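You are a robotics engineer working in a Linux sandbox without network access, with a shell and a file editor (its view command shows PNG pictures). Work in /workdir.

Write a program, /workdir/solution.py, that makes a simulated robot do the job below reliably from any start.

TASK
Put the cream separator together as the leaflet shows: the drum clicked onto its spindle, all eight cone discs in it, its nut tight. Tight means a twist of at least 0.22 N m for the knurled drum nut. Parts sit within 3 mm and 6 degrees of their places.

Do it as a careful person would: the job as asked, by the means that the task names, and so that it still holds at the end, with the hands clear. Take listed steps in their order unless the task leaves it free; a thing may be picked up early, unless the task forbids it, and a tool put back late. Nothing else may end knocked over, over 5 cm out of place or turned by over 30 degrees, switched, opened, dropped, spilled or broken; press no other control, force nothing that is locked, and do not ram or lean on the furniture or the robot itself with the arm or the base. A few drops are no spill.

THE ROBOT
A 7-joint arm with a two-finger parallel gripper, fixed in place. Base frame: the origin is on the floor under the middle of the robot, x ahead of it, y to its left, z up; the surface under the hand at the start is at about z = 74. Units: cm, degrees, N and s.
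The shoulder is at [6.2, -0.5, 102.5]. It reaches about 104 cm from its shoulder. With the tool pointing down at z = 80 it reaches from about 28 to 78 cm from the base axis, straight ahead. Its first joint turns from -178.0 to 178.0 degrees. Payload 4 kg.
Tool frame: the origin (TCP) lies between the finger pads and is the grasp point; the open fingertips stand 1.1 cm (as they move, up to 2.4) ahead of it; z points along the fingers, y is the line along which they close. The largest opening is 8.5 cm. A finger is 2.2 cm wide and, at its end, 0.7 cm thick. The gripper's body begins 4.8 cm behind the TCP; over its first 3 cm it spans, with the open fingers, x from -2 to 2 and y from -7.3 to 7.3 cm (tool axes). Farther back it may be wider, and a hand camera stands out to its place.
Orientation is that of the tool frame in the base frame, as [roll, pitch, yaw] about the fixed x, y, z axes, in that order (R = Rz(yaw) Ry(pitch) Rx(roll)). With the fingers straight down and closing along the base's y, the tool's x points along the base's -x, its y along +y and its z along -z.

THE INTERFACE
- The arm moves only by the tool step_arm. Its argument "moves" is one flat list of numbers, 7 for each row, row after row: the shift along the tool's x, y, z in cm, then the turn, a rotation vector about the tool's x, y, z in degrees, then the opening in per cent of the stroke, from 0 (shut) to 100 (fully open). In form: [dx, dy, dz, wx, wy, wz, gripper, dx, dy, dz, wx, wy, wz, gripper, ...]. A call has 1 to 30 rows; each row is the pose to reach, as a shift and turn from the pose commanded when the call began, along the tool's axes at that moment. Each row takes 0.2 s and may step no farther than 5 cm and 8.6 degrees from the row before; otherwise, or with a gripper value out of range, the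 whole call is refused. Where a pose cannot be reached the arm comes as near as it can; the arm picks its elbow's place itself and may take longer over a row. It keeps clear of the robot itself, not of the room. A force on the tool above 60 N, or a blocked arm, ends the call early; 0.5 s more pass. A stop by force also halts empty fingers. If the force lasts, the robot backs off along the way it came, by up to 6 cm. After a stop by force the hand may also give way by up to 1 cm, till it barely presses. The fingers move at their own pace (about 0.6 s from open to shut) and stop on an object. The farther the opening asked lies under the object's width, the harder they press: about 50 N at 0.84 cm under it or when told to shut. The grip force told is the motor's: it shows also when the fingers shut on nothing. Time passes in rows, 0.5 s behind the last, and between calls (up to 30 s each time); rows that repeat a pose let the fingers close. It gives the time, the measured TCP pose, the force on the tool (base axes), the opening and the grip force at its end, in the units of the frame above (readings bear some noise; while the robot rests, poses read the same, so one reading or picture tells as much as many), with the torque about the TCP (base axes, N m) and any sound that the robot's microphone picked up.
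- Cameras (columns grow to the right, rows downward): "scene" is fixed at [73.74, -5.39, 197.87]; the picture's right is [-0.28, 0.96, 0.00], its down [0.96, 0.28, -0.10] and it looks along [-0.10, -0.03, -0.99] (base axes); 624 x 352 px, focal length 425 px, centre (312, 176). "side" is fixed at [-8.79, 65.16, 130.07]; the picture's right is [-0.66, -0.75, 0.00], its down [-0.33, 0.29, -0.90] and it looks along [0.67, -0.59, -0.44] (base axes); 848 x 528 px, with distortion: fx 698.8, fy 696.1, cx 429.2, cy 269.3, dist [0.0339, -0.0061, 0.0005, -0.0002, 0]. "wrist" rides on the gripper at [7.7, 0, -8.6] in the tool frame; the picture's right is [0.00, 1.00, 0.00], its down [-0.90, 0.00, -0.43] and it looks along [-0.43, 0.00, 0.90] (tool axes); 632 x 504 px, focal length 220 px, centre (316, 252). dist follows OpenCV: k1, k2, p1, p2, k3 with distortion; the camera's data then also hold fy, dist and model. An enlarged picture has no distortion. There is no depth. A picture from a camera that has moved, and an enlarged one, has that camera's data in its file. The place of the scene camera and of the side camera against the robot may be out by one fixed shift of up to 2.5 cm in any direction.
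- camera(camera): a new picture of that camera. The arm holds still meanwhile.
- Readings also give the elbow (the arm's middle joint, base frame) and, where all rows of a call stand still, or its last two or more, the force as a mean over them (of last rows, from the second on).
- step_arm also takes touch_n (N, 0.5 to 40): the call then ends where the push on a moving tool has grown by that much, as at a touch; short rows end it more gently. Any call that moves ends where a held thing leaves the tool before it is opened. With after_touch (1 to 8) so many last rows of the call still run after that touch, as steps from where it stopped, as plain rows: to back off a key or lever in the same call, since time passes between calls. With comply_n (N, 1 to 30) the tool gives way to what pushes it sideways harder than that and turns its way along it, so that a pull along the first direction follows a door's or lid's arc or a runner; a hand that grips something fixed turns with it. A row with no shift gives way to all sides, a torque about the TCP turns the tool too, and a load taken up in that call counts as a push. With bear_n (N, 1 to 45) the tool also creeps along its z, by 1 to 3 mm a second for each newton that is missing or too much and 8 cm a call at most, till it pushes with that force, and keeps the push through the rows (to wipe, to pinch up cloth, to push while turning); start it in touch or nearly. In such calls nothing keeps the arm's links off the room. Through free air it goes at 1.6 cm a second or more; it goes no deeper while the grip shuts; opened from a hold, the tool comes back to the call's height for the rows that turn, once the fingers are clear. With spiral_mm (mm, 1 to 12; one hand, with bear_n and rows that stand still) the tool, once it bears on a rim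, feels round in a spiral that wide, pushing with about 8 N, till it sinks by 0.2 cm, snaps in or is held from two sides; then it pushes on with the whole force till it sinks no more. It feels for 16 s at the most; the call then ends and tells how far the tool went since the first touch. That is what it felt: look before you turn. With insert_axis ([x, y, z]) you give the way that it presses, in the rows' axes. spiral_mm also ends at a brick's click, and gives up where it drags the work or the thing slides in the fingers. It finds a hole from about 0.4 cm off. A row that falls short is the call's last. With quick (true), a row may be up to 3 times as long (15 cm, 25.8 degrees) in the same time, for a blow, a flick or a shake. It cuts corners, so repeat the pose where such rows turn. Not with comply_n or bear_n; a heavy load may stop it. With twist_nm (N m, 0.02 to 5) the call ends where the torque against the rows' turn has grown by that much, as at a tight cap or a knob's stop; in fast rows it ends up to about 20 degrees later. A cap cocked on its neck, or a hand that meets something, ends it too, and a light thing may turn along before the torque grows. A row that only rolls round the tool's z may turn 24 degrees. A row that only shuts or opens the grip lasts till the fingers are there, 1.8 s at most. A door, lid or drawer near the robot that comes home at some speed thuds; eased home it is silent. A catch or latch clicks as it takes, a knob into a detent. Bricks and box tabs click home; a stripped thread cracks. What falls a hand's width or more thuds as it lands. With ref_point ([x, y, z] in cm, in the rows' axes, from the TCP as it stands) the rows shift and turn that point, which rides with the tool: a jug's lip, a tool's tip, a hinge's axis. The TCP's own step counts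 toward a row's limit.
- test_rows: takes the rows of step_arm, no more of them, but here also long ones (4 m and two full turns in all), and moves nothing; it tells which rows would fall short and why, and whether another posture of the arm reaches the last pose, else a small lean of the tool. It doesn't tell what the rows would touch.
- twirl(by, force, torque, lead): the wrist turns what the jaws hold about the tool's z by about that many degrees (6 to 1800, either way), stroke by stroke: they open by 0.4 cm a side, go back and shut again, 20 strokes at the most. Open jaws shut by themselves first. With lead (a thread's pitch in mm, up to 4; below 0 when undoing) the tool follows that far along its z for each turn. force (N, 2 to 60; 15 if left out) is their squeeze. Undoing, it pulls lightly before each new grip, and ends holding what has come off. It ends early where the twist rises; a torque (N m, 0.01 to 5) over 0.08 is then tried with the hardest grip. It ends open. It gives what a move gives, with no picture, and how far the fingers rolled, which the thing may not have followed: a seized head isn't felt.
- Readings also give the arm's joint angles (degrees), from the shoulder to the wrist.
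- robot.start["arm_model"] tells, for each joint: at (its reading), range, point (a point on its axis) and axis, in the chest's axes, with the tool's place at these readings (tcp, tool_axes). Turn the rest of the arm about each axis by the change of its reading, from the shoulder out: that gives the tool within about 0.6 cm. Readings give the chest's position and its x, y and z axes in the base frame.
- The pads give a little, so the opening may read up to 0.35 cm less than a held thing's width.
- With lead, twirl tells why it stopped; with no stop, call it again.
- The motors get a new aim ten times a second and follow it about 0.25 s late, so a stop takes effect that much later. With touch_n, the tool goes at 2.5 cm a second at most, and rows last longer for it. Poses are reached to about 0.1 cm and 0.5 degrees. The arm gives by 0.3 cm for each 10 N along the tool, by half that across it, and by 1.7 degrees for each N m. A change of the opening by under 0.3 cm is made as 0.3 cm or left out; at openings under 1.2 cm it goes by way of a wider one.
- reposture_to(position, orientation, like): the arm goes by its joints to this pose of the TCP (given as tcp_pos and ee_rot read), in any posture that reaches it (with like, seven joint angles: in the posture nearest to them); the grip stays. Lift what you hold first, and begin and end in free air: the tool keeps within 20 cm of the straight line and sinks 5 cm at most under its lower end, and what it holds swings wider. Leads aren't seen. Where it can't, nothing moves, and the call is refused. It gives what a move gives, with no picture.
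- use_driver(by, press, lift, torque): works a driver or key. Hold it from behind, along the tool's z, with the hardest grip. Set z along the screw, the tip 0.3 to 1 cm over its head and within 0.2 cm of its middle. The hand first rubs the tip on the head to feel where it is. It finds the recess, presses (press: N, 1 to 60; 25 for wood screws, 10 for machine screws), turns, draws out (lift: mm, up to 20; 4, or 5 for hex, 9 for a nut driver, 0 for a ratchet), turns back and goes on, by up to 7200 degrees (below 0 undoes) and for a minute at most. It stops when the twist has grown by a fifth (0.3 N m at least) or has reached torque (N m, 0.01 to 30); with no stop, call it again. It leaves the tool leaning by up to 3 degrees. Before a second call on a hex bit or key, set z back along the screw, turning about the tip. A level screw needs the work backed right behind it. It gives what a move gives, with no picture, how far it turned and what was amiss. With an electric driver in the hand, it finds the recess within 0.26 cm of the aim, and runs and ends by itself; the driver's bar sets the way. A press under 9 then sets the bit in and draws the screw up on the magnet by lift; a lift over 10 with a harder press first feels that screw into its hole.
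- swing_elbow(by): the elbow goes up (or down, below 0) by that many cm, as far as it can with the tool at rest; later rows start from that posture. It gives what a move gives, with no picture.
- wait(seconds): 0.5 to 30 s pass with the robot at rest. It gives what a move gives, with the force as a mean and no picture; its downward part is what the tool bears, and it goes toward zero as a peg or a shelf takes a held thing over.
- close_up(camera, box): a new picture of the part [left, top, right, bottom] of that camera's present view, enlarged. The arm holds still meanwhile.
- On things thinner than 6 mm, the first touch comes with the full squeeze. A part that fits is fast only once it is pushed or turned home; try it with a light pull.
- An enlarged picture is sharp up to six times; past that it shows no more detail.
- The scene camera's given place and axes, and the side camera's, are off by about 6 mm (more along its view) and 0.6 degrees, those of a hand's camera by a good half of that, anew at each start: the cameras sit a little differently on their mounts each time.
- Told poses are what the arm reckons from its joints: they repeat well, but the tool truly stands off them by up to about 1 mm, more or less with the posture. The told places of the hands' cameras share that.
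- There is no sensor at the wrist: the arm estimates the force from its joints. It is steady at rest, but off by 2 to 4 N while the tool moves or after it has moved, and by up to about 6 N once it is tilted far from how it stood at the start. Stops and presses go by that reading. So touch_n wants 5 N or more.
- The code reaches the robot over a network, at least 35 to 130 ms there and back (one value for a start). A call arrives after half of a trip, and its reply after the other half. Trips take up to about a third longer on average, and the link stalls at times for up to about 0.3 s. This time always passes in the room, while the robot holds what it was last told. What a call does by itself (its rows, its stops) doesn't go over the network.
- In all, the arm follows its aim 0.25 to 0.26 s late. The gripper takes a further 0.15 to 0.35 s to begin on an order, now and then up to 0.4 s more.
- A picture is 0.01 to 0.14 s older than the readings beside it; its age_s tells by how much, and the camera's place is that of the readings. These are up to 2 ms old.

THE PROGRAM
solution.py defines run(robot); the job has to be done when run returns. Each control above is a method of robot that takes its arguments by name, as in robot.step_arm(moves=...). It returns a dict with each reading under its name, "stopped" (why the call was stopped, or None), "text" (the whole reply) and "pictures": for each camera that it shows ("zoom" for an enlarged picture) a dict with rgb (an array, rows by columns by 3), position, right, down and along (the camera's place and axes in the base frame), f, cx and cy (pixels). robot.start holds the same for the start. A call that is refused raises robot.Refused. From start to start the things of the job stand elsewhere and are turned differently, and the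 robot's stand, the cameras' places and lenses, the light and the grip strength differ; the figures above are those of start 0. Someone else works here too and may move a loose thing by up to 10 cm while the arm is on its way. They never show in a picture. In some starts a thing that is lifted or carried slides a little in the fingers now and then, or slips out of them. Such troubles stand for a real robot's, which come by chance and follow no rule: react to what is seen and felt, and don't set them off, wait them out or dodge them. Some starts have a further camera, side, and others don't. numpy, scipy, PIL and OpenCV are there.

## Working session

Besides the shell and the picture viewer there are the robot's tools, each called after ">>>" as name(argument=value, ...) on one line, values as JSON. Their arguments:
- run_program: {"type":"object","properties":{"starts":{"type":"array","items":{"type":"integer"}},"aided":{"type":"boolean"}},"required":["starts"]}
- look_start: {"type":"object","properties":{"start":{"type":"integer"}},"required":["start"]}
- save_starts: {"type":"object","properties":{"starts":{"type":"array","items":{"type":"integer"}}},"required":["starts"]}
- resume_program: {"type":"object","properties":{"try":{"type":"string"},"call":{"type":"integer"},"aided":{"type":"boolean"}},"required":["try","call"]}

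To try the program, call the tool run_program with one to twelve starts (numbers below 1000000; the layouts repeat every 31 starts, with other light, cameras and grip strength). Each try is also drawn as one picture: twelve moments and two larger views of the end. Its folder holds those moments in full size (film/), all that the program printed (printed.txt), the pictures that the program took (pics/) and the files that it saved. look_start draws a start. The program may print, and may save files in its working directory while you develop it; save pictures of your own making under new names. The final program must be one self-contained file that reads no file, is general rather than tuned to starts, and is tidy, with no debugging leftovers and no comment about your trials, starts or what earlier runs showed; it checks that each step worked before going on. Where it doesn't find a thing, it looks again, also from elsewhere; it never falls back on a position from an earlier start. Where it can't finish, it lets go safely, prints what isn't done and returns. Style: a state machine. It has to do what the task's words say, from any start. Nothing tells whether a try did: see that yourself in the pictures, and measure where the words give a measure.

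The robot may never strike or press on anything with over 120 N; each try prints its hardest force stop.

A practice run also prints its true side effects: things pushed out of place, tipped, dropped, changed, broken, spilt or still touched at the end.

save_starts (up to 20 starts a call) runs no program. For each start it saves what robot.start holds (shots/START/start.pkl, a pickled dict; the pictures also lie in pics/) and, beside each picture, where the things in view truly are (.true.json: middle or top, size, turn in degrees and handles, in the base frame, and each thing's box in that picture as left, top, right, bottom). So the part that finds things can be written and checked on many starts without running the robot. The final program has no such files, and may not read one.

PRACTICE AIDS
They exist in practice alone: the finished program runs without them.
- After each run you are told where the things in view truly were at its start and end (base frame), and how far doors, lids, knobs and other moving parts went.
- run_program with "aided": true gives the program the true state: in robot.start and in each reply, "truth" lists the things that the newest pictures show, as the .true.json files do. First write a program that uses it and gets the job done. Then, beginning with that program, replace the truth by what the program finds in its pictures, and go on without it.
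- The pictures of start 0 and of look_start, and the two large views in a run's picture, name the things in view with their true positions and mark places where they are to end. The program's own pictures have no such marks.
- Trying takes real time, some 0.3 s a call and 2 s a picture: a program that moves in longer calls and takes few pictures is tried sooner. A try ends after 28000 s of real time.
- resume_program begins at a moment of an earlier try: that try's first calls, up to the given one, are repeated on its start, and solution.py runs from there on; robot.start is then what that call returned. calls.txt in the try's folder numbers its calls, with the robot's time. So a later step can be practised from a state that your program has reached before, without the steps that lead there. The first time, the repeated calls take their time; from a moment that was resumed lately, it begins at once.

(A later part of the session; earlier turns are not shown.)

```bash
cd /workdir && cat src/p3_survey.py
```

```text
# ---------------------------------------------------------------- finding the parts

def hue_and_saturation(colours):
    hsv = cv2.cvtColor(np.float32(colours).reshape(1, -1, 3) / 255, cv2.COLOR_RGB2HSV).reshape(np.shape(colours))
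    return hsv[..., 0], hsv[..., 1]


def has_colour(colours, name):
    """Which of the colours pass for the named one."""
    hue, spread, palest, deepest = {
        'red': (9, 16, 0.39, 1), 'orange': (22, 12, 0.32, 1), 'yellow': (40, 14, 0.3, 1), 'brass': (36, 18, 0.22, 1),
        'green': (115, 45, 0.1, 1), 'blue': (210, 18, 0.39, 1), 'wood': (29, 14, 0.12, 0.55),
        'ivory': (40, 180, 0, 0.33), 'white': (0, 180, 0, 0.25), 'steel': (0, 180, 0, 0.4)}[name]
    hues, saturation = hue_and_saturation(colours)
    return (np.abs(wrap(hues - hue)) <= spread) & (saturation >= palest) & (saturation <= deepest)


def colours_at(points, pictures, bodies):
    """The colours of those points that are in view."""
    return np.concatenate([picture.colours(picture.project(points[None]))[0, picture.unhidden(points, bodies)]
                           for picture in pictures])


def shows_its_colour(body, pictures, others):
    """Whether a body shows in its colour, unless it mirrors its surroundings or too little of it is in view."""
    points, colours = body.pose.to_world(body.shape.surface(0.6)), []
    for picture in pictures:
        facing = body.distance(points + 0.3 * unit(picture.camera.p - points)) > 0.15
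        colours.extend(colours_at(points[facing], [picture], [body, *others]))
    return body.shape.colour == 'steel' or len(colours) < 6 or has_colour(colours, body.shape.colour).mean() > 0.2


def headed(body, pictures, others=()):
    """The body spun to the heading that its nose's colour and its block's edges show, and how clearly (0 to 1)."""
    nose, block = body.shape.nose, body.shape.blocks[0]
    poses = [body.pose.spun(spin) for spin in np.arange(0, 360, 0.75)]
    bodies = [Body(replace(body.shape, blocks=[]), body.pose), *others]
    directions = np.stack([(pose * block.pose).R[:, 0] for pose in poses])[:, None]

    def share(local, measure):
        points, total, count = np.stack([pose.to_world(local) for pose in poses]), 0.0, 10
        for picture in pictures:
            seen = picture.unhidden(points.reshape(-1, 3), bodies).reshape(points.shape[:2])
            total, count = total + (seen * measure(picture, points)).sum(1), count + seen.sum(1)
        return total / count

    def coloured(picture, points):
        return has_colour(picture.colours(picture.project(points)), nose.colour)

    def edged(picture, points):
        return agreement(picture, points, edge_normals(picture, points, directions), 0.1)

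    scores = (share(nose.on, coloured) - 0.7 * share(nose.beside, coloured) + 2 * share(block.long_edges(), edged)) / 3
    scores = ndimage.gaussian_filter1d(scores, 1.0, mode='wrap')
    return Body(body.shape, poses[np.argmax(scores)]), scores.max()


def tint(colours):
    """A colour without its brightness."""
    logs = np.log(colours + 8.0)
    return logs - logs.mean(-1, keepdims=True)


class Plan:
    """A raster over a stretch of the table, with the pictures that show it. Rows run along x, columns along y."""

    CELL = 0.2

    def __init__(self, pictures, low, high):
        self.pictures, self.low = pictures, np.array(low, float)
        self.xy = np.stack(np.meshgrid(*(np.arange(a, b, self.CELL) for a, b in zip(low, high)), indexing='ij'), -1)

    def view(self, picture, z):
        """A picture laid onto the level z, and the mask of what it covers."""
        camera = picture.camera
        pixels = picture.pixels((self.xy @ camera.R[:2] + (z * UP - camera.p) @ camera.R).astype(np.float32))
        return picture.colours(pixels), picture.shows(pixels)

    def at(self, image, points):
        cells = np.rint((np.asarray(points)[..., :2] - self.low) / self.CELL).astype(int)
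        cells = np.clip(cells, 0, np.array(image.shape[:2]) - 1)
        return image[cells[..., 0], cells[..., 1]]

    def round_mean(self, image, radius, weight=np.ones_like):
        """For each cell, the mean of an image along a circle round it, weighted by twice the bearing."""
        steps = np.arange(-int(radius / self.CELL) - 3, int(radius / self.CELL) + 4) * self.CELL
        rows, cols = np.meshgrid(steps, steps, indexing='ij')
        ring = np.exp(-0.5 * ((np.hypot(rows, cols) - radius) / 0.14) ** 2)
        kernel = ring / ring.sum() * weight(2 * np.arctan2(rows, cols))
        return cv2.filter2D(np.float32(image), -1, np.float32(kernel), borderType=cv2.BORDER_CONSTANT)

    def standing(self, shape, z):
        """The likely places of a part that stands upright at the level z, with their scores, the best first."""
        total, weight, best = 0.0, 0.0, 0.0
        for picture in self.pictures:
            score = 0.0
            for radius, height in shape.marks:
                image, covered = self.view(picture, z + height)
                for part, wave in zip(edge_field(image, 3.0), (np.cos, np.sin)):
                    score = score + self.round_mean(part * covered, radius, wave) / len(shape.marks)
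            image, covered = self.view(picture, z + shape.patch[1])
            share = self.round_mean(covered, shape.radius)
            coloured = self.round_mean(has_colour(image, shape.colour) & covered, shape.patch[0])
            score = score / np.maximum(share, 0.7) * np.minimum(1, 0.2 + 2 * coloured)
            total, weight, best = total + score * share, weight + share, np.maximum(best, score)
        scores = (best + total / np.maximum(weight, 0.7)) / 2
        peaks = np.argwhere((scores == ndimage.maximum_filter(scores, 15)) & (scores > 0.3))
        return sorted(((Body(shape, upright(*self.xy[row, col], z)), scores[row, col]) for row, col in peaks),
                      key=lambda entry: -entry[1])

    def shown(self, test, z):
        """The cells of the level z whose colour passes a test in at least one picture."""
        views = (self.view(picture, z) for picture in self.pictures)
        return np.any([test(image) & covered for image, covered in views], axis=0)

    def nearest(self, test, z):
        """The same, in the picture taken nearest to each cell, and for each cell that picture's number."""
        views = [self.view(picture, z) for picture in self.pictures]
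        numbers = np.argmin([np.linalg.norm(self.xy - picture.camera.p[:2], axis=-1) + 1e3 * ~covered
                             for picture, (_, covered) in zip(self.pictures, views)], axis=0)
        return np.choose(numbers, [test(image) for image, _ in views]), numbers

    def blobs(self, mask, trim=0.6):
        """The connected parts of a mask, as arrays of places, the largest first."""
        mask = cv2.morphologyEx(np.uint8(mask), cv2.MORPH_OPEN, np.ones((round(trim / self.CELL),) * 2))
        labels, _ = ndimage.label(mask)
        found = [self.xy[box][labels[box] == k + 1] for k, box in enumerate(ndimage.find_objects(labels))]
        return sorted(found, key=len, reverse=True)


def is_smooth(image, slope=3.0):
    return np.hypot(*edge_field(image, slope)) < 0.6


def table_test(colour):
    """A test for the parts of an image that look like the bare table of this colour."""
    def test(image):
        brighter = np.maximum(0, np.log((image.sum(-1) + 1) / colour.sum()) - 0.2)
        return is_smooth(image) & (np.linalg.norm(tint(image) - tint(colour), axis=-1) + 0.5 * brighter < 0.17)
    return test


def rectangle(places):
    """The smallest rectangle round places: its pose on the table, with x along its short side, and its sides."""
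    middle, sides, yaw = cv2.minAreaRect(np.float32(places))
    return upright(*middle, TABLE, yaw + 90 * (sides[0] > sides[1])), sorted(sides)


def find_leaflet(places):
    """The leaning leaflet, from the places of the table that it hides."""
    corners = cv2.approxPolyDP(cv2.convexHull(np.float32(places)), 1.0, True)[:, 0]
    sides = [(a, b) for a, b in zip(corners, np.roll(corners, -1, 0)) if (a + b)[0] / 2 < places[:, 0].mean()]
    a, b = sorted(max(sides, key=lambda side: abs(side[1][1] - side[0][1])), key=lambda end: end[1])
    foot = upright(*(a + b) / 2, TABLE, bearing(b - a) - 90)
    width = LEAFLET_WIDTH + 2 + abs(np.linalg.norm(b - a) - LEAFLET_WIDTH)
    return Block(foot * Pose(about_y(LEAFLET_LEAN), np.zeros(3)) * upright(10, 0, 0), (20, width, LEAFLET_LENGTH))


def resting_slack(body):
    """How far a body that rests on something may be off, along its own axes and about them."""
    lying = body.shape.lying and abs(body.pose.tilt - body.shape.lying) < 2 and abs(body.pose.R[2, 1]) < 0.1
    return (0.1, 0.5, 0.5, 5, 0.7) if lying else (0.5, 0.5, 0.3, 3, 3)


def right_way_round(found, pictures, others):
    """A fit of the nut, turned over if the face in view tells so: only in its foot has the bore a chamfer."""
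    pose = found.body.pose
    facing = unit(pictures[-1].camera.p - pose.p) @ pose.axis
    turned = fit(Body(NUT, pose * Pose(about_y(180), NUT.height * UP)), pictures, (0.3, 0.3, 0.3, 3, 3), others, 0.1)
    return turned if abs(facing) > 0.5 and turned.quality - found.quality > -0.05 * np.sign(facing) else found


class Scene:
    """What is known of the table and the things on it."""

    def __init__(self):
        self.stack = []         # the housing and the parts that are in place
        self.loose = []
        self.fixtures = []      # the board with its pegs, and the leaflet
        self.board = None
        self.racks = []         # the kinds of parts that the board has racks for, and the racks' places
        self.plan = None
        self.top = None         # the plan's cells that lie on the table
        self.bare = None        # those that some picture shows with nothing on them

    def things(self, but=None):
        return [thing for thing in self.stack + self.loose + self.fixtures if thing is not but]

    def bodies(self, but=None):
        return [body for body in self.stack + self.loose if body is not but]

    def floor(self, point):
        on_board = self.board is not None and self.board.distance(np.array([*point[:2], TABLE + 0.4])) < 0
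        return TABLE + BOARD_TOP * on_board

    def lay_out(self, pictures):
        """Maps the table from pictures that cover it."""
        self.plan = plan = Plan(pictures, (20, -84), (104, 84))
        image, covered = plan.view(pictures[len(pictures) // 2], TABLE)
        ahead = covered & (plan.xy[..., 0] > 42) & (plan.xy[..., 1] < 10)
        self.bare = plan.shown(table_test(np.median(image[ahead], axis=0)), TABLE)
        places, *others = plan.blobs(self.bare, 1.6)
        for blob in others:
            joined = np.concatenate([places, blob])
            if len(blob) * Plan.CELL ** 2 > 350 and rectangle(joined)[1][1] < TABLE_WIDTH + 4:
                places = joined
        pose, sides = rectangle(places)
        self.top = np.all(np.abs((plan.xy - pose.p[:2]) @ pose.R[:2, :2]) < np.array(sides) / 2 - 0.3, axis=-1)
        self.top &= plan.shown(lambda view: True, TABLE)

    def unexplained(self, things, margin):
        """The cells of the table that are covered by something else than these things."""
        covered = self.top & ~self.bare
        places = self.plan.xy[covered]
        heights = TABLE + np.array([0.4, 2, 4, 8])
        points = np.stack([np.c_[places, np.full(len(places), z)] for z in heights])
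        for thing in things:
            near = thing.distance(points).min(0) < margin
            if isinstance(thing, Body) and thing.pose.tilt < 20:
                near |= np.linalg.norm(places - thing.pose.p[:2], axis=1) < thing.shape.radius
            points, places = points[:, ~near], places[~near]
        left = np.zeros_like(covered)
        left[tuple(np.rint((places - self.plan.low) / Plan.CELL).astype(int).T)] = True
        return left

    def strays(self):
        """The stretches of the table and the board on which edges show that belong to nothing known."""
        plan = self.plan
        edges, numbers = plan.nearest(lambda image: ~is_smooth(image, 9.0), TABLE + 0.4)
        points = np.dstack([plan.xy, np.full(edges.shape, TABLE + 0.4)])
        flat_board = Block(self.board.pose.raised(-5), (*self.board.size[:2], 10))
        edges &= ndimage.binary_erosion(self.top, iterations=4) & (np.abs(flat_board.distance(points)) > 1.0)
        sights = np.array([picture.camera.p for picture in plan.pictures])[numbers[edges]] - points[edges]
        rays = points[edges] + sights / sights[:, 2:] * np.r_[0:6:1.0, 6:34:2.0][:, None, None]
        left = np.arange(rays.shape[1])
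        for thing in self.things(but=self.board):
            left = left[thing.distance(rays[:, left]).min(0) > 0.9]
        strays = np.zeros_like(edges)
        strays[tuple(np.argwhere(edges)[left].T)] = True
        return plan.blobs(ndimage.binary_closing(strays, iterations=7), 0.6)

    def has_room(self, body):
        """Whether a body that was made out can be where it seems to be."""
        inside = Pose(body.pose.R, body.middle).to_world(0.6 * (body.shape.skin - body.shape.height / 2 * UP))
        if not self.is_racked(body.shape, body.middle) and any(
                isinstance(fixture, Body) and fixture.distance(inside).min() < 0 for fixture in self.fixtures):
            return False
        return self.plan.at(self.top, body.middle) and all(
            np.linalg.norm((other.middle - body.middle)[:2]) > 0.8 * max(other.shape.radius, body.shape.radius)
            and other.distance(inside).min() > 0 for other in self.bodies())

    def level(self, shape, point):
        """The height at which a part would stand at a point: on its rack, on the board or on the table."""
        if self.board is None or self.is_racked(shape, point):
            return TABLE + ON_BOARD.get(shape, 0.0)
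        return self.floor(point)

    def find_standing(self, shape, count):
        """Adds up to so many upright parts of a kind to the loose things."""
        levels = {TABLE + level for level in (ON_BOARD.get(shape, 0.0), 0.0, BOARD_TOP)} if count else ()
        guesses = sorted((entry for level in levels for entry in self.plan.standing(shape, level)), key=lambda entry: -entry[1])
        for guess, score in guesses:
            if count > 0 and score > 0.45 and guess.pose.p[2] == self.level(shape, guess.pose.p) and self.has_room(guess):
                found = fit(guess, self.plan.pictures, (0.4, 0.4, 0.4, 1, 1), self.bodies())
                if found.support > 0.45:
                    body = Body(shape, upright(*found.body.pose.p[:2], guess.pose.p[2]))
                    self.loose.append(headed(body, self.plan.pictures, self.bodies())[0] if shape.nose else body)
                    count -= 1

    def find_fixtures(self):
        """Finds the board, what the parts stand on there, and the leaflet."""
        plan, aside = self.plan, [body for body in self.bodies() if body.shape not in ON_BOARD]
        wood = plan.shown(lambda image: has_colour(image, 'wood'), TABLE + BOARD_TOP) & self.unexplained(aside, 1.0)
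        discs = np.array([body.pose.p for body in self.loose if body.shape is DISC])
        blobs = [blob for blob in plan.blobs(wood, 1.4) if len(blob) > 2000]
        if not blobs or not len(discs):
            raise Setback('the board with the discs was not found')
        pose, sides = rectangle(min(blobs, key=lambda blob: np.linalg.norm(blob.mean(0) - discs.mean(0)[:2])))
        wooden = Block(pose, (*sides, BOARD_TOP))
        self.racks = [(body.shape, body.pose.p) for body in self.loose
                      if body.shape in ON_BOARD and wooden.distance(body.pose.p[None])[0] < 1.5]
        grid, spans = rectangle([rack[:2] for _, rack in self.racks])
        if np.abs(np.add(spans, 2 * BOARD_MARGIN) - sides).max() < 2.0:
            pose, sides = grid, np.add(spans, 2 * BOARD_MARGIN)
        self.board = Block(pose, (*sides, BOARD_TOP))
        self.fixtures = [self.board]
        for body in self.loose:
            foot = Pose(pose.R, np.array([*body.pose.p[:2], TABLE]))
            body.pose = body.pose.raised(self.level(body.shape, foot.p) - body.pose.p[2])
            if not self.is_racked(body.shape, foot.p):
                continue
            if body.shape in (DISC, NECKED):
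                self.fixtures.append(Body(PEG, foot))
            elif body.shape is RING:
                self.fixtures += [Block(foot * upright(0, side * RAIL_OFFSET, 0), RAIL) for side in (-1, 1)]
            elif body.shape is PLUG:
                self.fixtures.append(Body(PLUG_HOLDER, foot))
        hidden = plan.blobs(self.unexplained(self.things(), 1.5), 2.0)
        if hidden and len(hidden[0]) * Plan.CELL ** 2 > 150:
            self.fixtures.append(find_leaflet(hidden[0]))

    def find_fallen(self, shapes):
        """Looks for these parts, however they lie, wherever something unknown covers the table."""
        for blob in self.strays()[:4] if shapes else []:
            place = np.array([*blob.mean(0), TABLE])
            reach = min(np.linalg.norm(blob - place[:2], axis=1).max(), 6.0)
            pictures = sorted(self.plan.pictures, key=lambda picture: np.linalg.norm(picture.camera.p - place))[:3]
            fits = [self.find_near(shape, place, reach, pictures) for shape in set(shapes)
                    if len(blob) * Plan.CELL ** 2 > 0.5 * shape.radius ** 2]
            best = max((found for found in fits if found), key=lambda found: found.quality, default=None)
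            if best:
                self.loose.append(Body(best.body.shape, self.grounded(best.body)))
                shapes.remove(best.body.shape)

    def find_near(self, shape, point, reach, pictures, but=None):
        """The best fit of a part that lies, in any way and on anything, within reach of a point; or None."""
        others, space = self.bodies(but), Space(shape, point, reach, self.things(but))
        guesses = [guess for guess in space.guesses(pictures, 24) if not self.is_known(guess, but)]
        for found in best_fits(guesses[:12], pictures, (0.6, 0.6, 0.6, 10, 10), others, reach=2.0 * space.blur):
            if (found.count > 60 and found.support > (0.5 if self.can_rest(found.body, but) else 0.8)
                    and not self.is_known(found.body, but) and shows_its_colour(found.body, pictures, others)):
                return found
        return None

    def can_rest(self, body, but):
        """Whether a body is borne by other things from all sides of its weight, and does not lie inside them."""
        points, things = body.pose.to_world(body.shape.surface(0.4)), self.things(but)
        gaps = np.min([points[:, 2] - TABLE] + [thing.distance(points) for thing in things], axis=0)
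        touching, weight = np.float32(points[gaps < 0.65, :2]), body.pose.to_world([0, 0, body.shape.weight_height])
        return (len(touching) > 0 and cv2.pointPolygonTest(cv2.convexHull(touching), tuple(weight[:2]), True) > -0.4
                and all(other.distance(points).min() > -0.45 for other in self.bodies(but)))

    def is_known(self, body, but):
        return any(other.shape is body.shape and np.linalg.norm(other.middle - body.middle) < 0.45 for other in self.bodies(but))

    def grounded(self, body):
        """A body's pose, made exact if it seems to rest on the table or the board."""
        for rest in body.shape.rests():
            pose = upright(0, 0, self.floor(body.middle), bearing(body.pose.axis)) * rest
            pose = Pose(swing(body.pose.axis, pose.axis) @ body.pose.R, pose.p)
            shift = body.middle - Body(body.shape, pose).middle
            if angle_between(pose.axis, body.pose.axis) < 3.5 and abs(shift[2]) < 0.35:
                return pose.shifted(shift * [1, 1, 0])
        return body.pose

    def is_racked(self, shape, point):
        return any(kind is shape and np.linalg.norm((rack - point)[:2]) < 1.2 for kind, rack in self.racks)
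```

```bash
cd /workdir && cat src/p4_arm.py src/p5_plan.py
```

```text
# ---------------------------------------------------------------- the arm

SHOULDER = np.array([6.0, 0.0, 102.5])
UPPER_ARM, FOREARM, WRIST_TO_TCP = 42.1, 31.45, 30.95
FOREARM_RADIUS = 7.0        # with room for an elbow that swings aside
JOINT_LIMITS = np.array([175, 126, 175, 145, 175, 117, 175.0])
REACH = 71.8                # of the wrist from the shoulder, short of a stretched elbow


def pose_at(joints):
    upper = about_z(joints[0]) @ about_y(joints[1])
    fore = upper @ about_z(-joints[2]) @ about_y(joints[3])
    tool = fore @ about_z(-joints[4]) @ about_y(joints[5]) @ about_z(180 - joints[6])
    return Pose(tool, SHOULDER + UPPER_ARM * upper[:, 2] + FOREARM * fore[:, 2] + WRIST_TO_TCP * tool[:, 2])


def wrist_of(tool):
    return tool.p - WRIST_TO_TCP * tool.axis - SHOULDER


def posture(tool):
    """The joint angles for a tool pose, with the elbow up; None if it is out of reach."""
    wrist = wrist_of(tool)
    span = np.linalg.norm(wrist)
    if not 20 < span < REACH or np.hypot(*wrist[:2]) < 12:
        return None
    elbow = np.degrees(np.arccos((span ** 2 - UPPER_ARM ** 2 - FOREARM ** 2) / (2 * UPPER_ARM * FOREARM)))
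    shoulder = angle_between(wrist / span, UP) - np.degrees(np.arcsin(FOREARM * np.sin(np.radians(elbow)) / span))
    hand = (about_z(bearing(wrist)) @ about_y(shoulder + elbow)).T @ tool.R @ about_z(180)
    roll = wrap(2 * bearing(hand[:, 2])) / 2
    bent = about_z(-roll) @ hand
    pitch = np.degrees(np.arctan2(bent[0, 2], bent[2, 2]))
    joints = np.array([bearing(wrist), shoulder, 0, elbow, -roll, pitch, -bearing((about_y(-pitch) @ bent)[:, 0])])
    return joints if np.all(np.abs(joints) < JOINT_LIMITS - 5) else None


def forearm(joints):
    """Points along the forearm."""
    elbow = SHOULDER + UPPER_ARM * (about_z(joints[0]) @ about_y(joints[1]))[:, 2]
    return np.linspace(elbow, SHOULDER + wrist_of(pose_at(joints)), 7)


def strain(joints):
    """A cost for postures near the joints' limits or with a stretched elbow."""
    margins = np.append(JOINT_LIMITS - np.abs(joints), joints[3] - 15)
    return np.sum(np.maximum(0, 1 - margins / 30) ** 2) * 3 + (joints[6] / 180) ** 2 + (joints[4] / 120) ** 2


def within_reach(tool):
    """The pose itself, or the nearest one at its height that the wrist reaches."""
    wrist = wrist_of(tool)
    out = np.hypot(*wrist[:2])
    nearest, farthest = np.sqrt(np.maximum(np.array([29.0, REACH - 0.5]) ** 2 - wrist[2] ** 2, 15.0 ** 2))
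    return tool.shifted((np.clip(out, nearest, farthest) - out) * unit(wrist * [1, 1, 0]))


def subdivided(poses, step, angle):
    """The poses that follow the first one, filled in so that no step is longer than given."""
    filled = []
    for a, b in zip(poses, poses[1:]):
        count = int(max(1, *np.ceil(np.array(a.gap(b)) / [step, angle])))
        filled += [a.toward(b, k / count) for k in range(1, count + 1)]
    return filled


class Arm:
    """The robot's controls, in terms of tool poses in the base frame."""

    def __init__(self, robot):
        self.robot = robot
        self.reply = robot.wait(seconds=0.5)
        self.lens = robot.camera(camera='wrist')['pictures']['wrist']
        self.mount = Mount(self.reply, self.lens)
        self.aim = self.pose
        self.opening = FULL_OPENING

    @property
    def pose(self):
        return tool_pose(self.reply)

    @property
    def joints(self):
        return np.array(self.reply['joint angles'], float)

    @property
    def width(self):
        return self.reply['width']

    def call(self, control, **arguments):
        """Runs a control after which the arm's aim is where it stands."""
        try:
            self.reply = getattr(self.robot, control)(**arguments)
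        except self.robot.Refused as refusal:
            raise Setback(f'{control} was refused: {refusal}')
        self.aim = self.pose
        return self.reply

    def follow(self, poses, step=3.0, angle=6.0, **options):
        """Moves through the poses. Returns why it was stopped on the way, if it was."""
        waiting = list(poses)
        while waiting:
            waiting = subdivided([self.aim, *waiting], step, angle)
            batch, waiting = waiting[:30], waiting[30:]
            rows = [[*self.aim.to_local(pose.p), *turn_vector(self.aim.R.T @ pose.R), 100 * self.opening / FULL_OPENING]
                    for pose in batch]
            stopped = self.call('step_arm', moves=[float(value) for row in rows for value in row], **options)['stopped']
            if stopped:
                return stopped
            if np.all(np.array(batch[-1].gap(self.pose)) < [0.25, 1.2]):
                self.aim = batch[-1].toward(self.pose, 0.3)
        return None

    def go(self, *poses, **options):
        """Moves through the poses, with nothing expected in the way."""
        for way in (poses, poses[-1:], poses[-1:]):
            stopped = self.follow(way, **options)
            if stopped:
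                raise Setback(f'the arm was stopped: {stopped}')
            if np.all(np.array(poses[-1].gap(self.pose)) < [0.6, 3.0]):
                return
            self.follow([self.aim])
        raise Setback('the arm did not get to its place')

    def settle(self, pose):
        """Goes to a pose and makes up for what is missing."""
        self.go(pose, step=1.5)
        for _ in range(2):
            if np.any(np.array(pose.gap(self.pose)) > [0.08, 0.6]):
                self.go(self.aim * self.pose.inverse() * self.pose.toward(pose, 0.8))

    def rise(self, height):
        """Goes up to a height, or as near to it as the arm gets."""
        if self.pose.p[2] < height:
            self.follow([within_reach(self.pose.raised(height - self.pose.p[2]))], step=1.5, touch_n=15)

    def rest(self):
        """Lets the arm come to rest, so that its reading holds for the next picture."""
        self.reply = self.robot.wait(seconds=0.5)

    def set_opening(self, opening):
        self.opening = float(np.clip(opening, 0, FULL_OPENING))
        self.follow([self.aim] * 2)

    def repost(self, pose):
        """Goes by the joints to a pose in free air, with the elbow up."""
        angles = Rotation.from_matrix(pose.R).as_euler('xyz', degrees=True)
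        if posture(pose) is None:
            raise Setback('a place is out of reach')
        self.call('reposture_to', position=pose.p.tolist(), orientation=angles.tolist(), like=posture(pose).tolist())

    def picture(self, points=None):
        """A picture of the hand camera, enlarged to the points if some are given."""
        box = np.array([[72, 0], [560, 389.0]])
        if points is not None:
            lens, seen = self.lens, (self.pose * self.mount.pose).to_local(points)
            size = np.array(lens['rgb'].shape[1::-1])
            pixels = np.clip([lens['cx'], lens['cy']] + lens['f'] * seen[:, :2] / np.maximum(seen[:, 2:], 1), 0, size)
            half = size / 2 * np.clip((np.ptp(pixels, axis=0) / size).max(), 0.2, 1)
            middle = np.clip((pixels.min(0) + pixels.max(0)) / 2, half, size - half)
            box = np.array([middle - half, middle + half])
        reply = self.robot.close_up(camera='wrist', box=[int(round(value)) for value in box.ravel()])
        return Picture(reply['pictures']['zoom'], self.mount, self.width)

    def picture_of(self, body, margin=1.5):
        skin = body.pose.to_world(body.shape.skin)
        return self.picture(skin + margin * unit(skin - body.middle))

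    def viewpoint(self, point, distance, yaw=0.0, lean=12.0, aside=0.0):
        """A tool pose from which the camera sees a point. At a lean of 12 it looks straight down on it."""
        R = about_z(bearing(point - SHOULDER) + 180 + yaw) @ DOWN @ about_y(lean)
        sight = R @ about_y(-12) @ turn([aside, 0, 0]) @ UP
        return within_reach(Pose(R, point - distance * sight - R @ self.mount.told.p))


# ---------------------------------------------------------------- planning

def room(points, radii, things, axis=None):
    """The least gap between some balls and the things or the table."""
    gaps = points[..., 2] - TABLE
    rough = points.reshape(-1, 3)[::min(7, points.size // 30 + 1)]
    for thing in things:
        if thing.distance(rough).min() < 9:
            gaps = np.minimum(gaps, thing.distance(points))
    return (gaps - radii).min(axis)


def hand_room(tools, opening, things, spare=0.25, axis=None):
    """The least gap round the hand at these poses. All but its fingers need some room to spare."""
    fingers, rest = hand_balls(round(opening, 1))
    balls = np.concatenate([fingers, rest + [0, 0, 0, spare]])
    return room(np.stack([tool.to_world(balls[:, :3]) for tool in tools]), balls[:, 3], things, axis)


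def least_cost(start, goal, grip, lean, tip):
    """What a move costs at the least, for the tool's tilt at its two ends."""
    tilts = np.array([start.tilt, goal.tilt + tip]) - abs(lean)
    return np.sum((tilts / 25) ** 2) + 2 * grip.cost + (tip / 20) ** 2 if np.abs(tilts).max() < 80 else np.inf


@dataclass(frozen=True)
class Hold:
    """A grip, the side from which it is taken, and the tool's lean about the line on which it closes."""
    grip: Grip
    side: float
    lean: float

    @property
    def on_pad(self):
        """The place of contact in the tool's frame."""
        return np.array([-np.sign(self.lean) * self.grip.corner, 0, fingertip(self.grip.width) - self.grip.bite])

    @property
    def tool(self):
        """The tool's pose in the part's frame."""
        R = about_z(self.side) @ DOWN @ about_y(self.lean)
        contact = about_z(self.side) @ [0, self.grip.radius, self.grip.height]
        return Pose(R, contact - R @ self.on_pad)

    def suits(self, shape):
        """Whether the shut hand meets the part with its pads alone."""
        aloft = upright(0, 0, 10 * TABLE)
        return hand_room([aloft * self.tool], self.grip.width, [Body(shape, aloft)], spare=0) > -0.35

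    def tipped(self, shape, pose, angle):
        """An upright pose, tipped about the rim of its foot so that the tool leans less by that angle."""
        side, way = about_z(self.side), np.sign(self.lean)
        return pose * Pose(side @ about_y(-way * angle) @ side.T, np.zeros(3)).about(side @ [-way * shape.foot, 0, 0])


@dataclass
class Station:
    """Where the hand takes a part or lets it go."""
    hold: Hold
    rest: Pose          # how the part rests there
    part: Pose          # how it is held there, which differs if it is let go tipped and falls onto its foot
    rise: float         # how high over it the hand comes and leaves
    drop: float         # how far over its place the part is let go, as the hand gets no lower
    way: np.ndarray     # the direction in which the open hand comes clear of the part
    cost: float

    @property
    def tool(self):
        return self.part * self.hold.tool


def squared(body, yaw=0.0):
    """The pose of a body whose heading does not matter, spun to a yaw or, if it is tilted, so that its y is level."""
    pose = body.pose
    if body.shape.nose:
        return pose
    return pose.spun(yaw - bearing(pose.R[:, 0]) if abs(pose.axis[2]) > 0.997 else bearing(pose.R[2]) + 180)


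class Planner:
    """Chooses holds that suit both ends of a move, and ways on which nothing is touched."""

    def __init__(self, scene):
        self.scene = scene
        self.failed = []        # the tool poses at which taking a part went wrong

    def station(self, shape, rest, hold, rise, things, drops, tip):
        pose = hold.tipped(shape, rest, tip)
        tool = pose * hold.tool
        if abs(tool.R[2, 1]) > 0.7 or tool.axis[2] > 0.05:
            return None
        joints = posture(tool)
        if joints is None or room(forearm(joints), FOREARM_RADIUS, things) < 0:
            return None
        for drop in np.arange(drops[0], drops[1] + 0.1, 0.4):
            if all(hand_room([tool.raised(drop)], opening, things) > 0.1 for opening in (hold.grip.open, hold.grip.width)):
                break
        else:
            return None
        straight = [tool.raised(height) for height in np.linspace(drop, rise, 7)]
        slanted = [straight[0].shifted(-distance * tool.axis) for distance in np.linspace(0, rise - drop, 7)]
        slanted += [slanted[-1].raised(height) for height in (1.5, 3, 5, 7)]
        for way, tools in ((UP, straight), (-tool.axis, slanted)):
            if hand_room(tools, hold.grip.open, [Body(shape, pose.raised(drop))]) > 0.05:
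                break
        else:
            return None
        postures = [joints, posture(straight[-1]), posture(tools[-1])]
        gap = hand_room(straight + tools * (tools is slanted), hold.grip.open, things)
        if gap < 0.1 or any(joints is None for joints in postures):
            return None
        cost = max(map(strain, postures)) + (angle_between(-tool.axis, UP) / 25) ** 2 + 0.5 * drop + 0.5 / min(gap, 2.0)
        cost += hold.grip.cost + (tip / 20) ** 2 + 3 * (tools is slanted)
        cost += min(max(0, -hold.lean) / 12, 5)     # the camera sees best from above
        cost += 8 * tool.R[2, 1] ** 2               # jaws that close level leave the part where it lies
        cost += 6 * sum(np.all(np.array(tool.gap(failed)) < [2.5, 25]) for failed in self.failed)
        return Station(hold, rest, pose, rise, drop, way, cost)

    def stations(self, body, grip, lean, rise, things, drops=(0, 0), tip=0):
        """The stations for a grip and a lean, from all sides that work."""
        pose = squared(body, bearing(self.scene.board.pose.R[:, 0]))
        found = (self.station(body.shape, pose, Hold(grip, side, lean), rise, things, drops, tip) for side in range(0, 360, 15))
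        return [station for station in found if station]

    def moves(self, body, goals, rise, drops=(0, 0), max_lean=180, tips=(0,)):
        """Yields the best pair of stations for each of the goals to which a body can be moved."""
        shape, things, picks = body.shape, self.scene.things(but=body), {}
        grips = [replace(grip, radius=radius) for grip in shape.grips for radius in {grip.radius, -grip.radius}]
        options = [(grip, lean, tip) for grip in grips for size in grip.leans for lean in {size, -size} for tip in tips
                   if tip <= size <= max_lean and Hold(grip, 0, lean).suits(shape)]
        for goal in goals:
            best = np.inf, None
            for least, (grip, lean, tip) in sorted(((least_cost(body.pose, goal, *option), option) for option in options),
                                                   key=lambda entry: entry[0]):
                if least >= best[0] - 0.5:
                    break
                if (grip, lean) not in picks:
                    picks[grip, lean] = self.stations(body, grip, lean, PICK_RISE, things)
                places = picks[grip, lean] and self.stations(
                    Body(shape, goal), grip, lean, rise, things, TIPPED_DROPS if tip else drops, tip)
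                for pick, place in itertools.product(picks[grip, lean], places):
                    if (not shape.nose or pick.hold.side == place.hold.side) and pick.cost + place.cost < best[0]:
                        best = pick.cost + place.cost, (pick, place)
            if best[1]:
                yield best[1]

    def first_move(self, body, goals, onward, **options):
        """The move to the first of the goals from which onward(body) finds a plan, or None."""
        moves = self.moves(body, goals, STOPOVER_RISE, **options)
        return next((move for move in moves if self.supposing(body, move[1].rest, onward)), None)

    def free_spots(self, body, radius):
        """Places on the bare table with that much room round them, the handiest first."""
        scene, plan = self.scene, self.scene.plan
        inside = ndimage.distance_transform_edt(scene.top)[::10, ::10] * Plan.CELL
        places = np.dstack([plan.xy[::10, ::10], np.full(inside.shape, TABLE + 0.5)])
        gaps = np.min([inside + 1] + [thing.distance(places + z * UP) for thing in scene.things(but=body)
                                      for z in (0, 3, 7)], axis=0)
        cost = (np.abs(np.linalg.norm(places[..., :2] - SHOULDER[:2], axis=-1) - 52) / 6) ** 2 \
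            + np.linalg.norm(places - body.middle, axis=-1) / 15 - np.minimum(gaps - radius, 7) / 1.5
        spots = []
        for place in places[gaps > radius][np.argsort(cost[gaps > radius])]:
            if all(np.linalg.norm(place[:2] - spot) > 7 for spot in spots):
                spots.append(place[:2])
        return spots[:6]

    def stopover(self, body, onward):
        """A move that stands a part on the table, or the ring on its rack, so that onward(body) finds a plan."""
        shape = body.shape
        if shape is RING:
            return self.first_move(body, [upright(*rack) for kind, rack in self.scene.racks if kind is RING], onward)
        if shape.toppling < 10:
            return None
        yaws = bearing(body.pose.R[:, 0]) + np.array([0, 60, -60, 120, -120, 180] if shape.nose else [0])
        goals = [upright(*spot, TABLE, yaw) for spot in self.free_spots(body, shape.radius + (5.0 if shape.blocks else 2.0))
                 for yaw in yaws]
        squat = body.pose.tilt > 60 and shape.toppling > 55
        tips = [tip for tip in (0, 20, 35, 50, 60) if tip < shape.toppling - 8] if squat else [0]
        return self.first_move(body, goals, onward, tips=tips)

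    def turnabout(self, body, onward):
        """A move that takes a part that is not upright into the open, so that onward(body) finds a plan."""
        shape, goals = body.shape, []
        spots = self.free_spots(body, max(shape.height / 2, shape.radius) + 2)[:3]
        for rest, spot in itertools.product(shape.rests()[1:], spots):
            for yaw in (90, -90, 0, 45, -45) if rest.tilt < 179 or shape.nose else (0,):
                goal = upright(0, 0, TABLE, bearing(spot - SHOULDER[:2]) + yaw) * rest
                goals.append(goal.shifted([*(spot - Body(shape, goal).middle[:2]), 0]))
        return self.first_move(body, goals, onward, drops=(0, 1.2))

    def clearing(self, body, onward):
        """A loose neighbour that keeps onward(body) from finding a plan, and a move that takes it out of the way."""
        near = sorted((other for other in self.scene.loose if other is not body and other.shape not in ON_BOARD),
                      key=lambda other: other.distance(body.middle[None])[0])
        for other in near[:3]:
            if self.supposing(other, other.pose.raised(-50), lambda _: onward(body)):
                move = self.stopover(other, lambda _: onward(body))
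                if move:
                    return other, move
        return body, None

    @staticmethod
    def supposing(body, pose, plan):
        """What a plan would be if the body stood at that pose."""
        kept, body.pose = body.pose, pose
        try:
            return plan(body)
        finally:
            body.pose = kept

    def route(self, start, joints, goal, opening, held=None):
        """Tool poses that lead to the goal by the joints, and over all things. A held body is carried no higher than needed."""
        things, target = self.scene.things(), posture(goal)
        if target is None:
            raise Setback('a place is out of reach')
        if np.linalg.norm((goal.p - start.p)[:2]) > 10:
            things.append(LOOSE_LAYER)
        between = np.linspace(joints, target, int(np.abs(target - joints).max() / 6) + 2)[1:-1]
        across = [start, *subdivided([start, *map(pose_at, between), goal], 3.0, 6.0)]
        places = np.array([tool.p for tool in across])
        along = np.r_[0, np.cumsum(np.linalg.norm(np.diff(places[:, :2], axis=0), axis=1))]
        ramps = np.maximum(0, np.abs(along - along[:, None]) - 3.1)
        least = np.maximum(places[:, 2], min(start.p[2], goal.p[2]))
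        if held:
            least[1:-1] = least.min()
        while least.max() < TABLE + 58:
            levels = (least - ramps).max(1)
            way = [within_reach(tool.raised(level - tool.p[2])) for tool, level in zip(across, levels)]
            blocked = hand_room(way, opening, things, axis=1) < 1.2
            if held:
                blocked |= room(np.stack([(tool * held.pose).to_world(held.shape.skin) for tool in way]), 0, things, 1) < 1.0
            if not blocked.any():
                return [way[0], *way, way[-1], goal]
            least[blocked] = levels[blocked] + 1.5
        raise Setback('no free way was found')


PICK_RISE, STOPOVER_RISE = 6.0, 4.0
TIPPED_DROPS = (0.0, 2.4)
LOOSE_LAYER = Block(upright(0, 0, TABLE), (400, 400, 9.0))     # in which a thing may have been moved unseen
```

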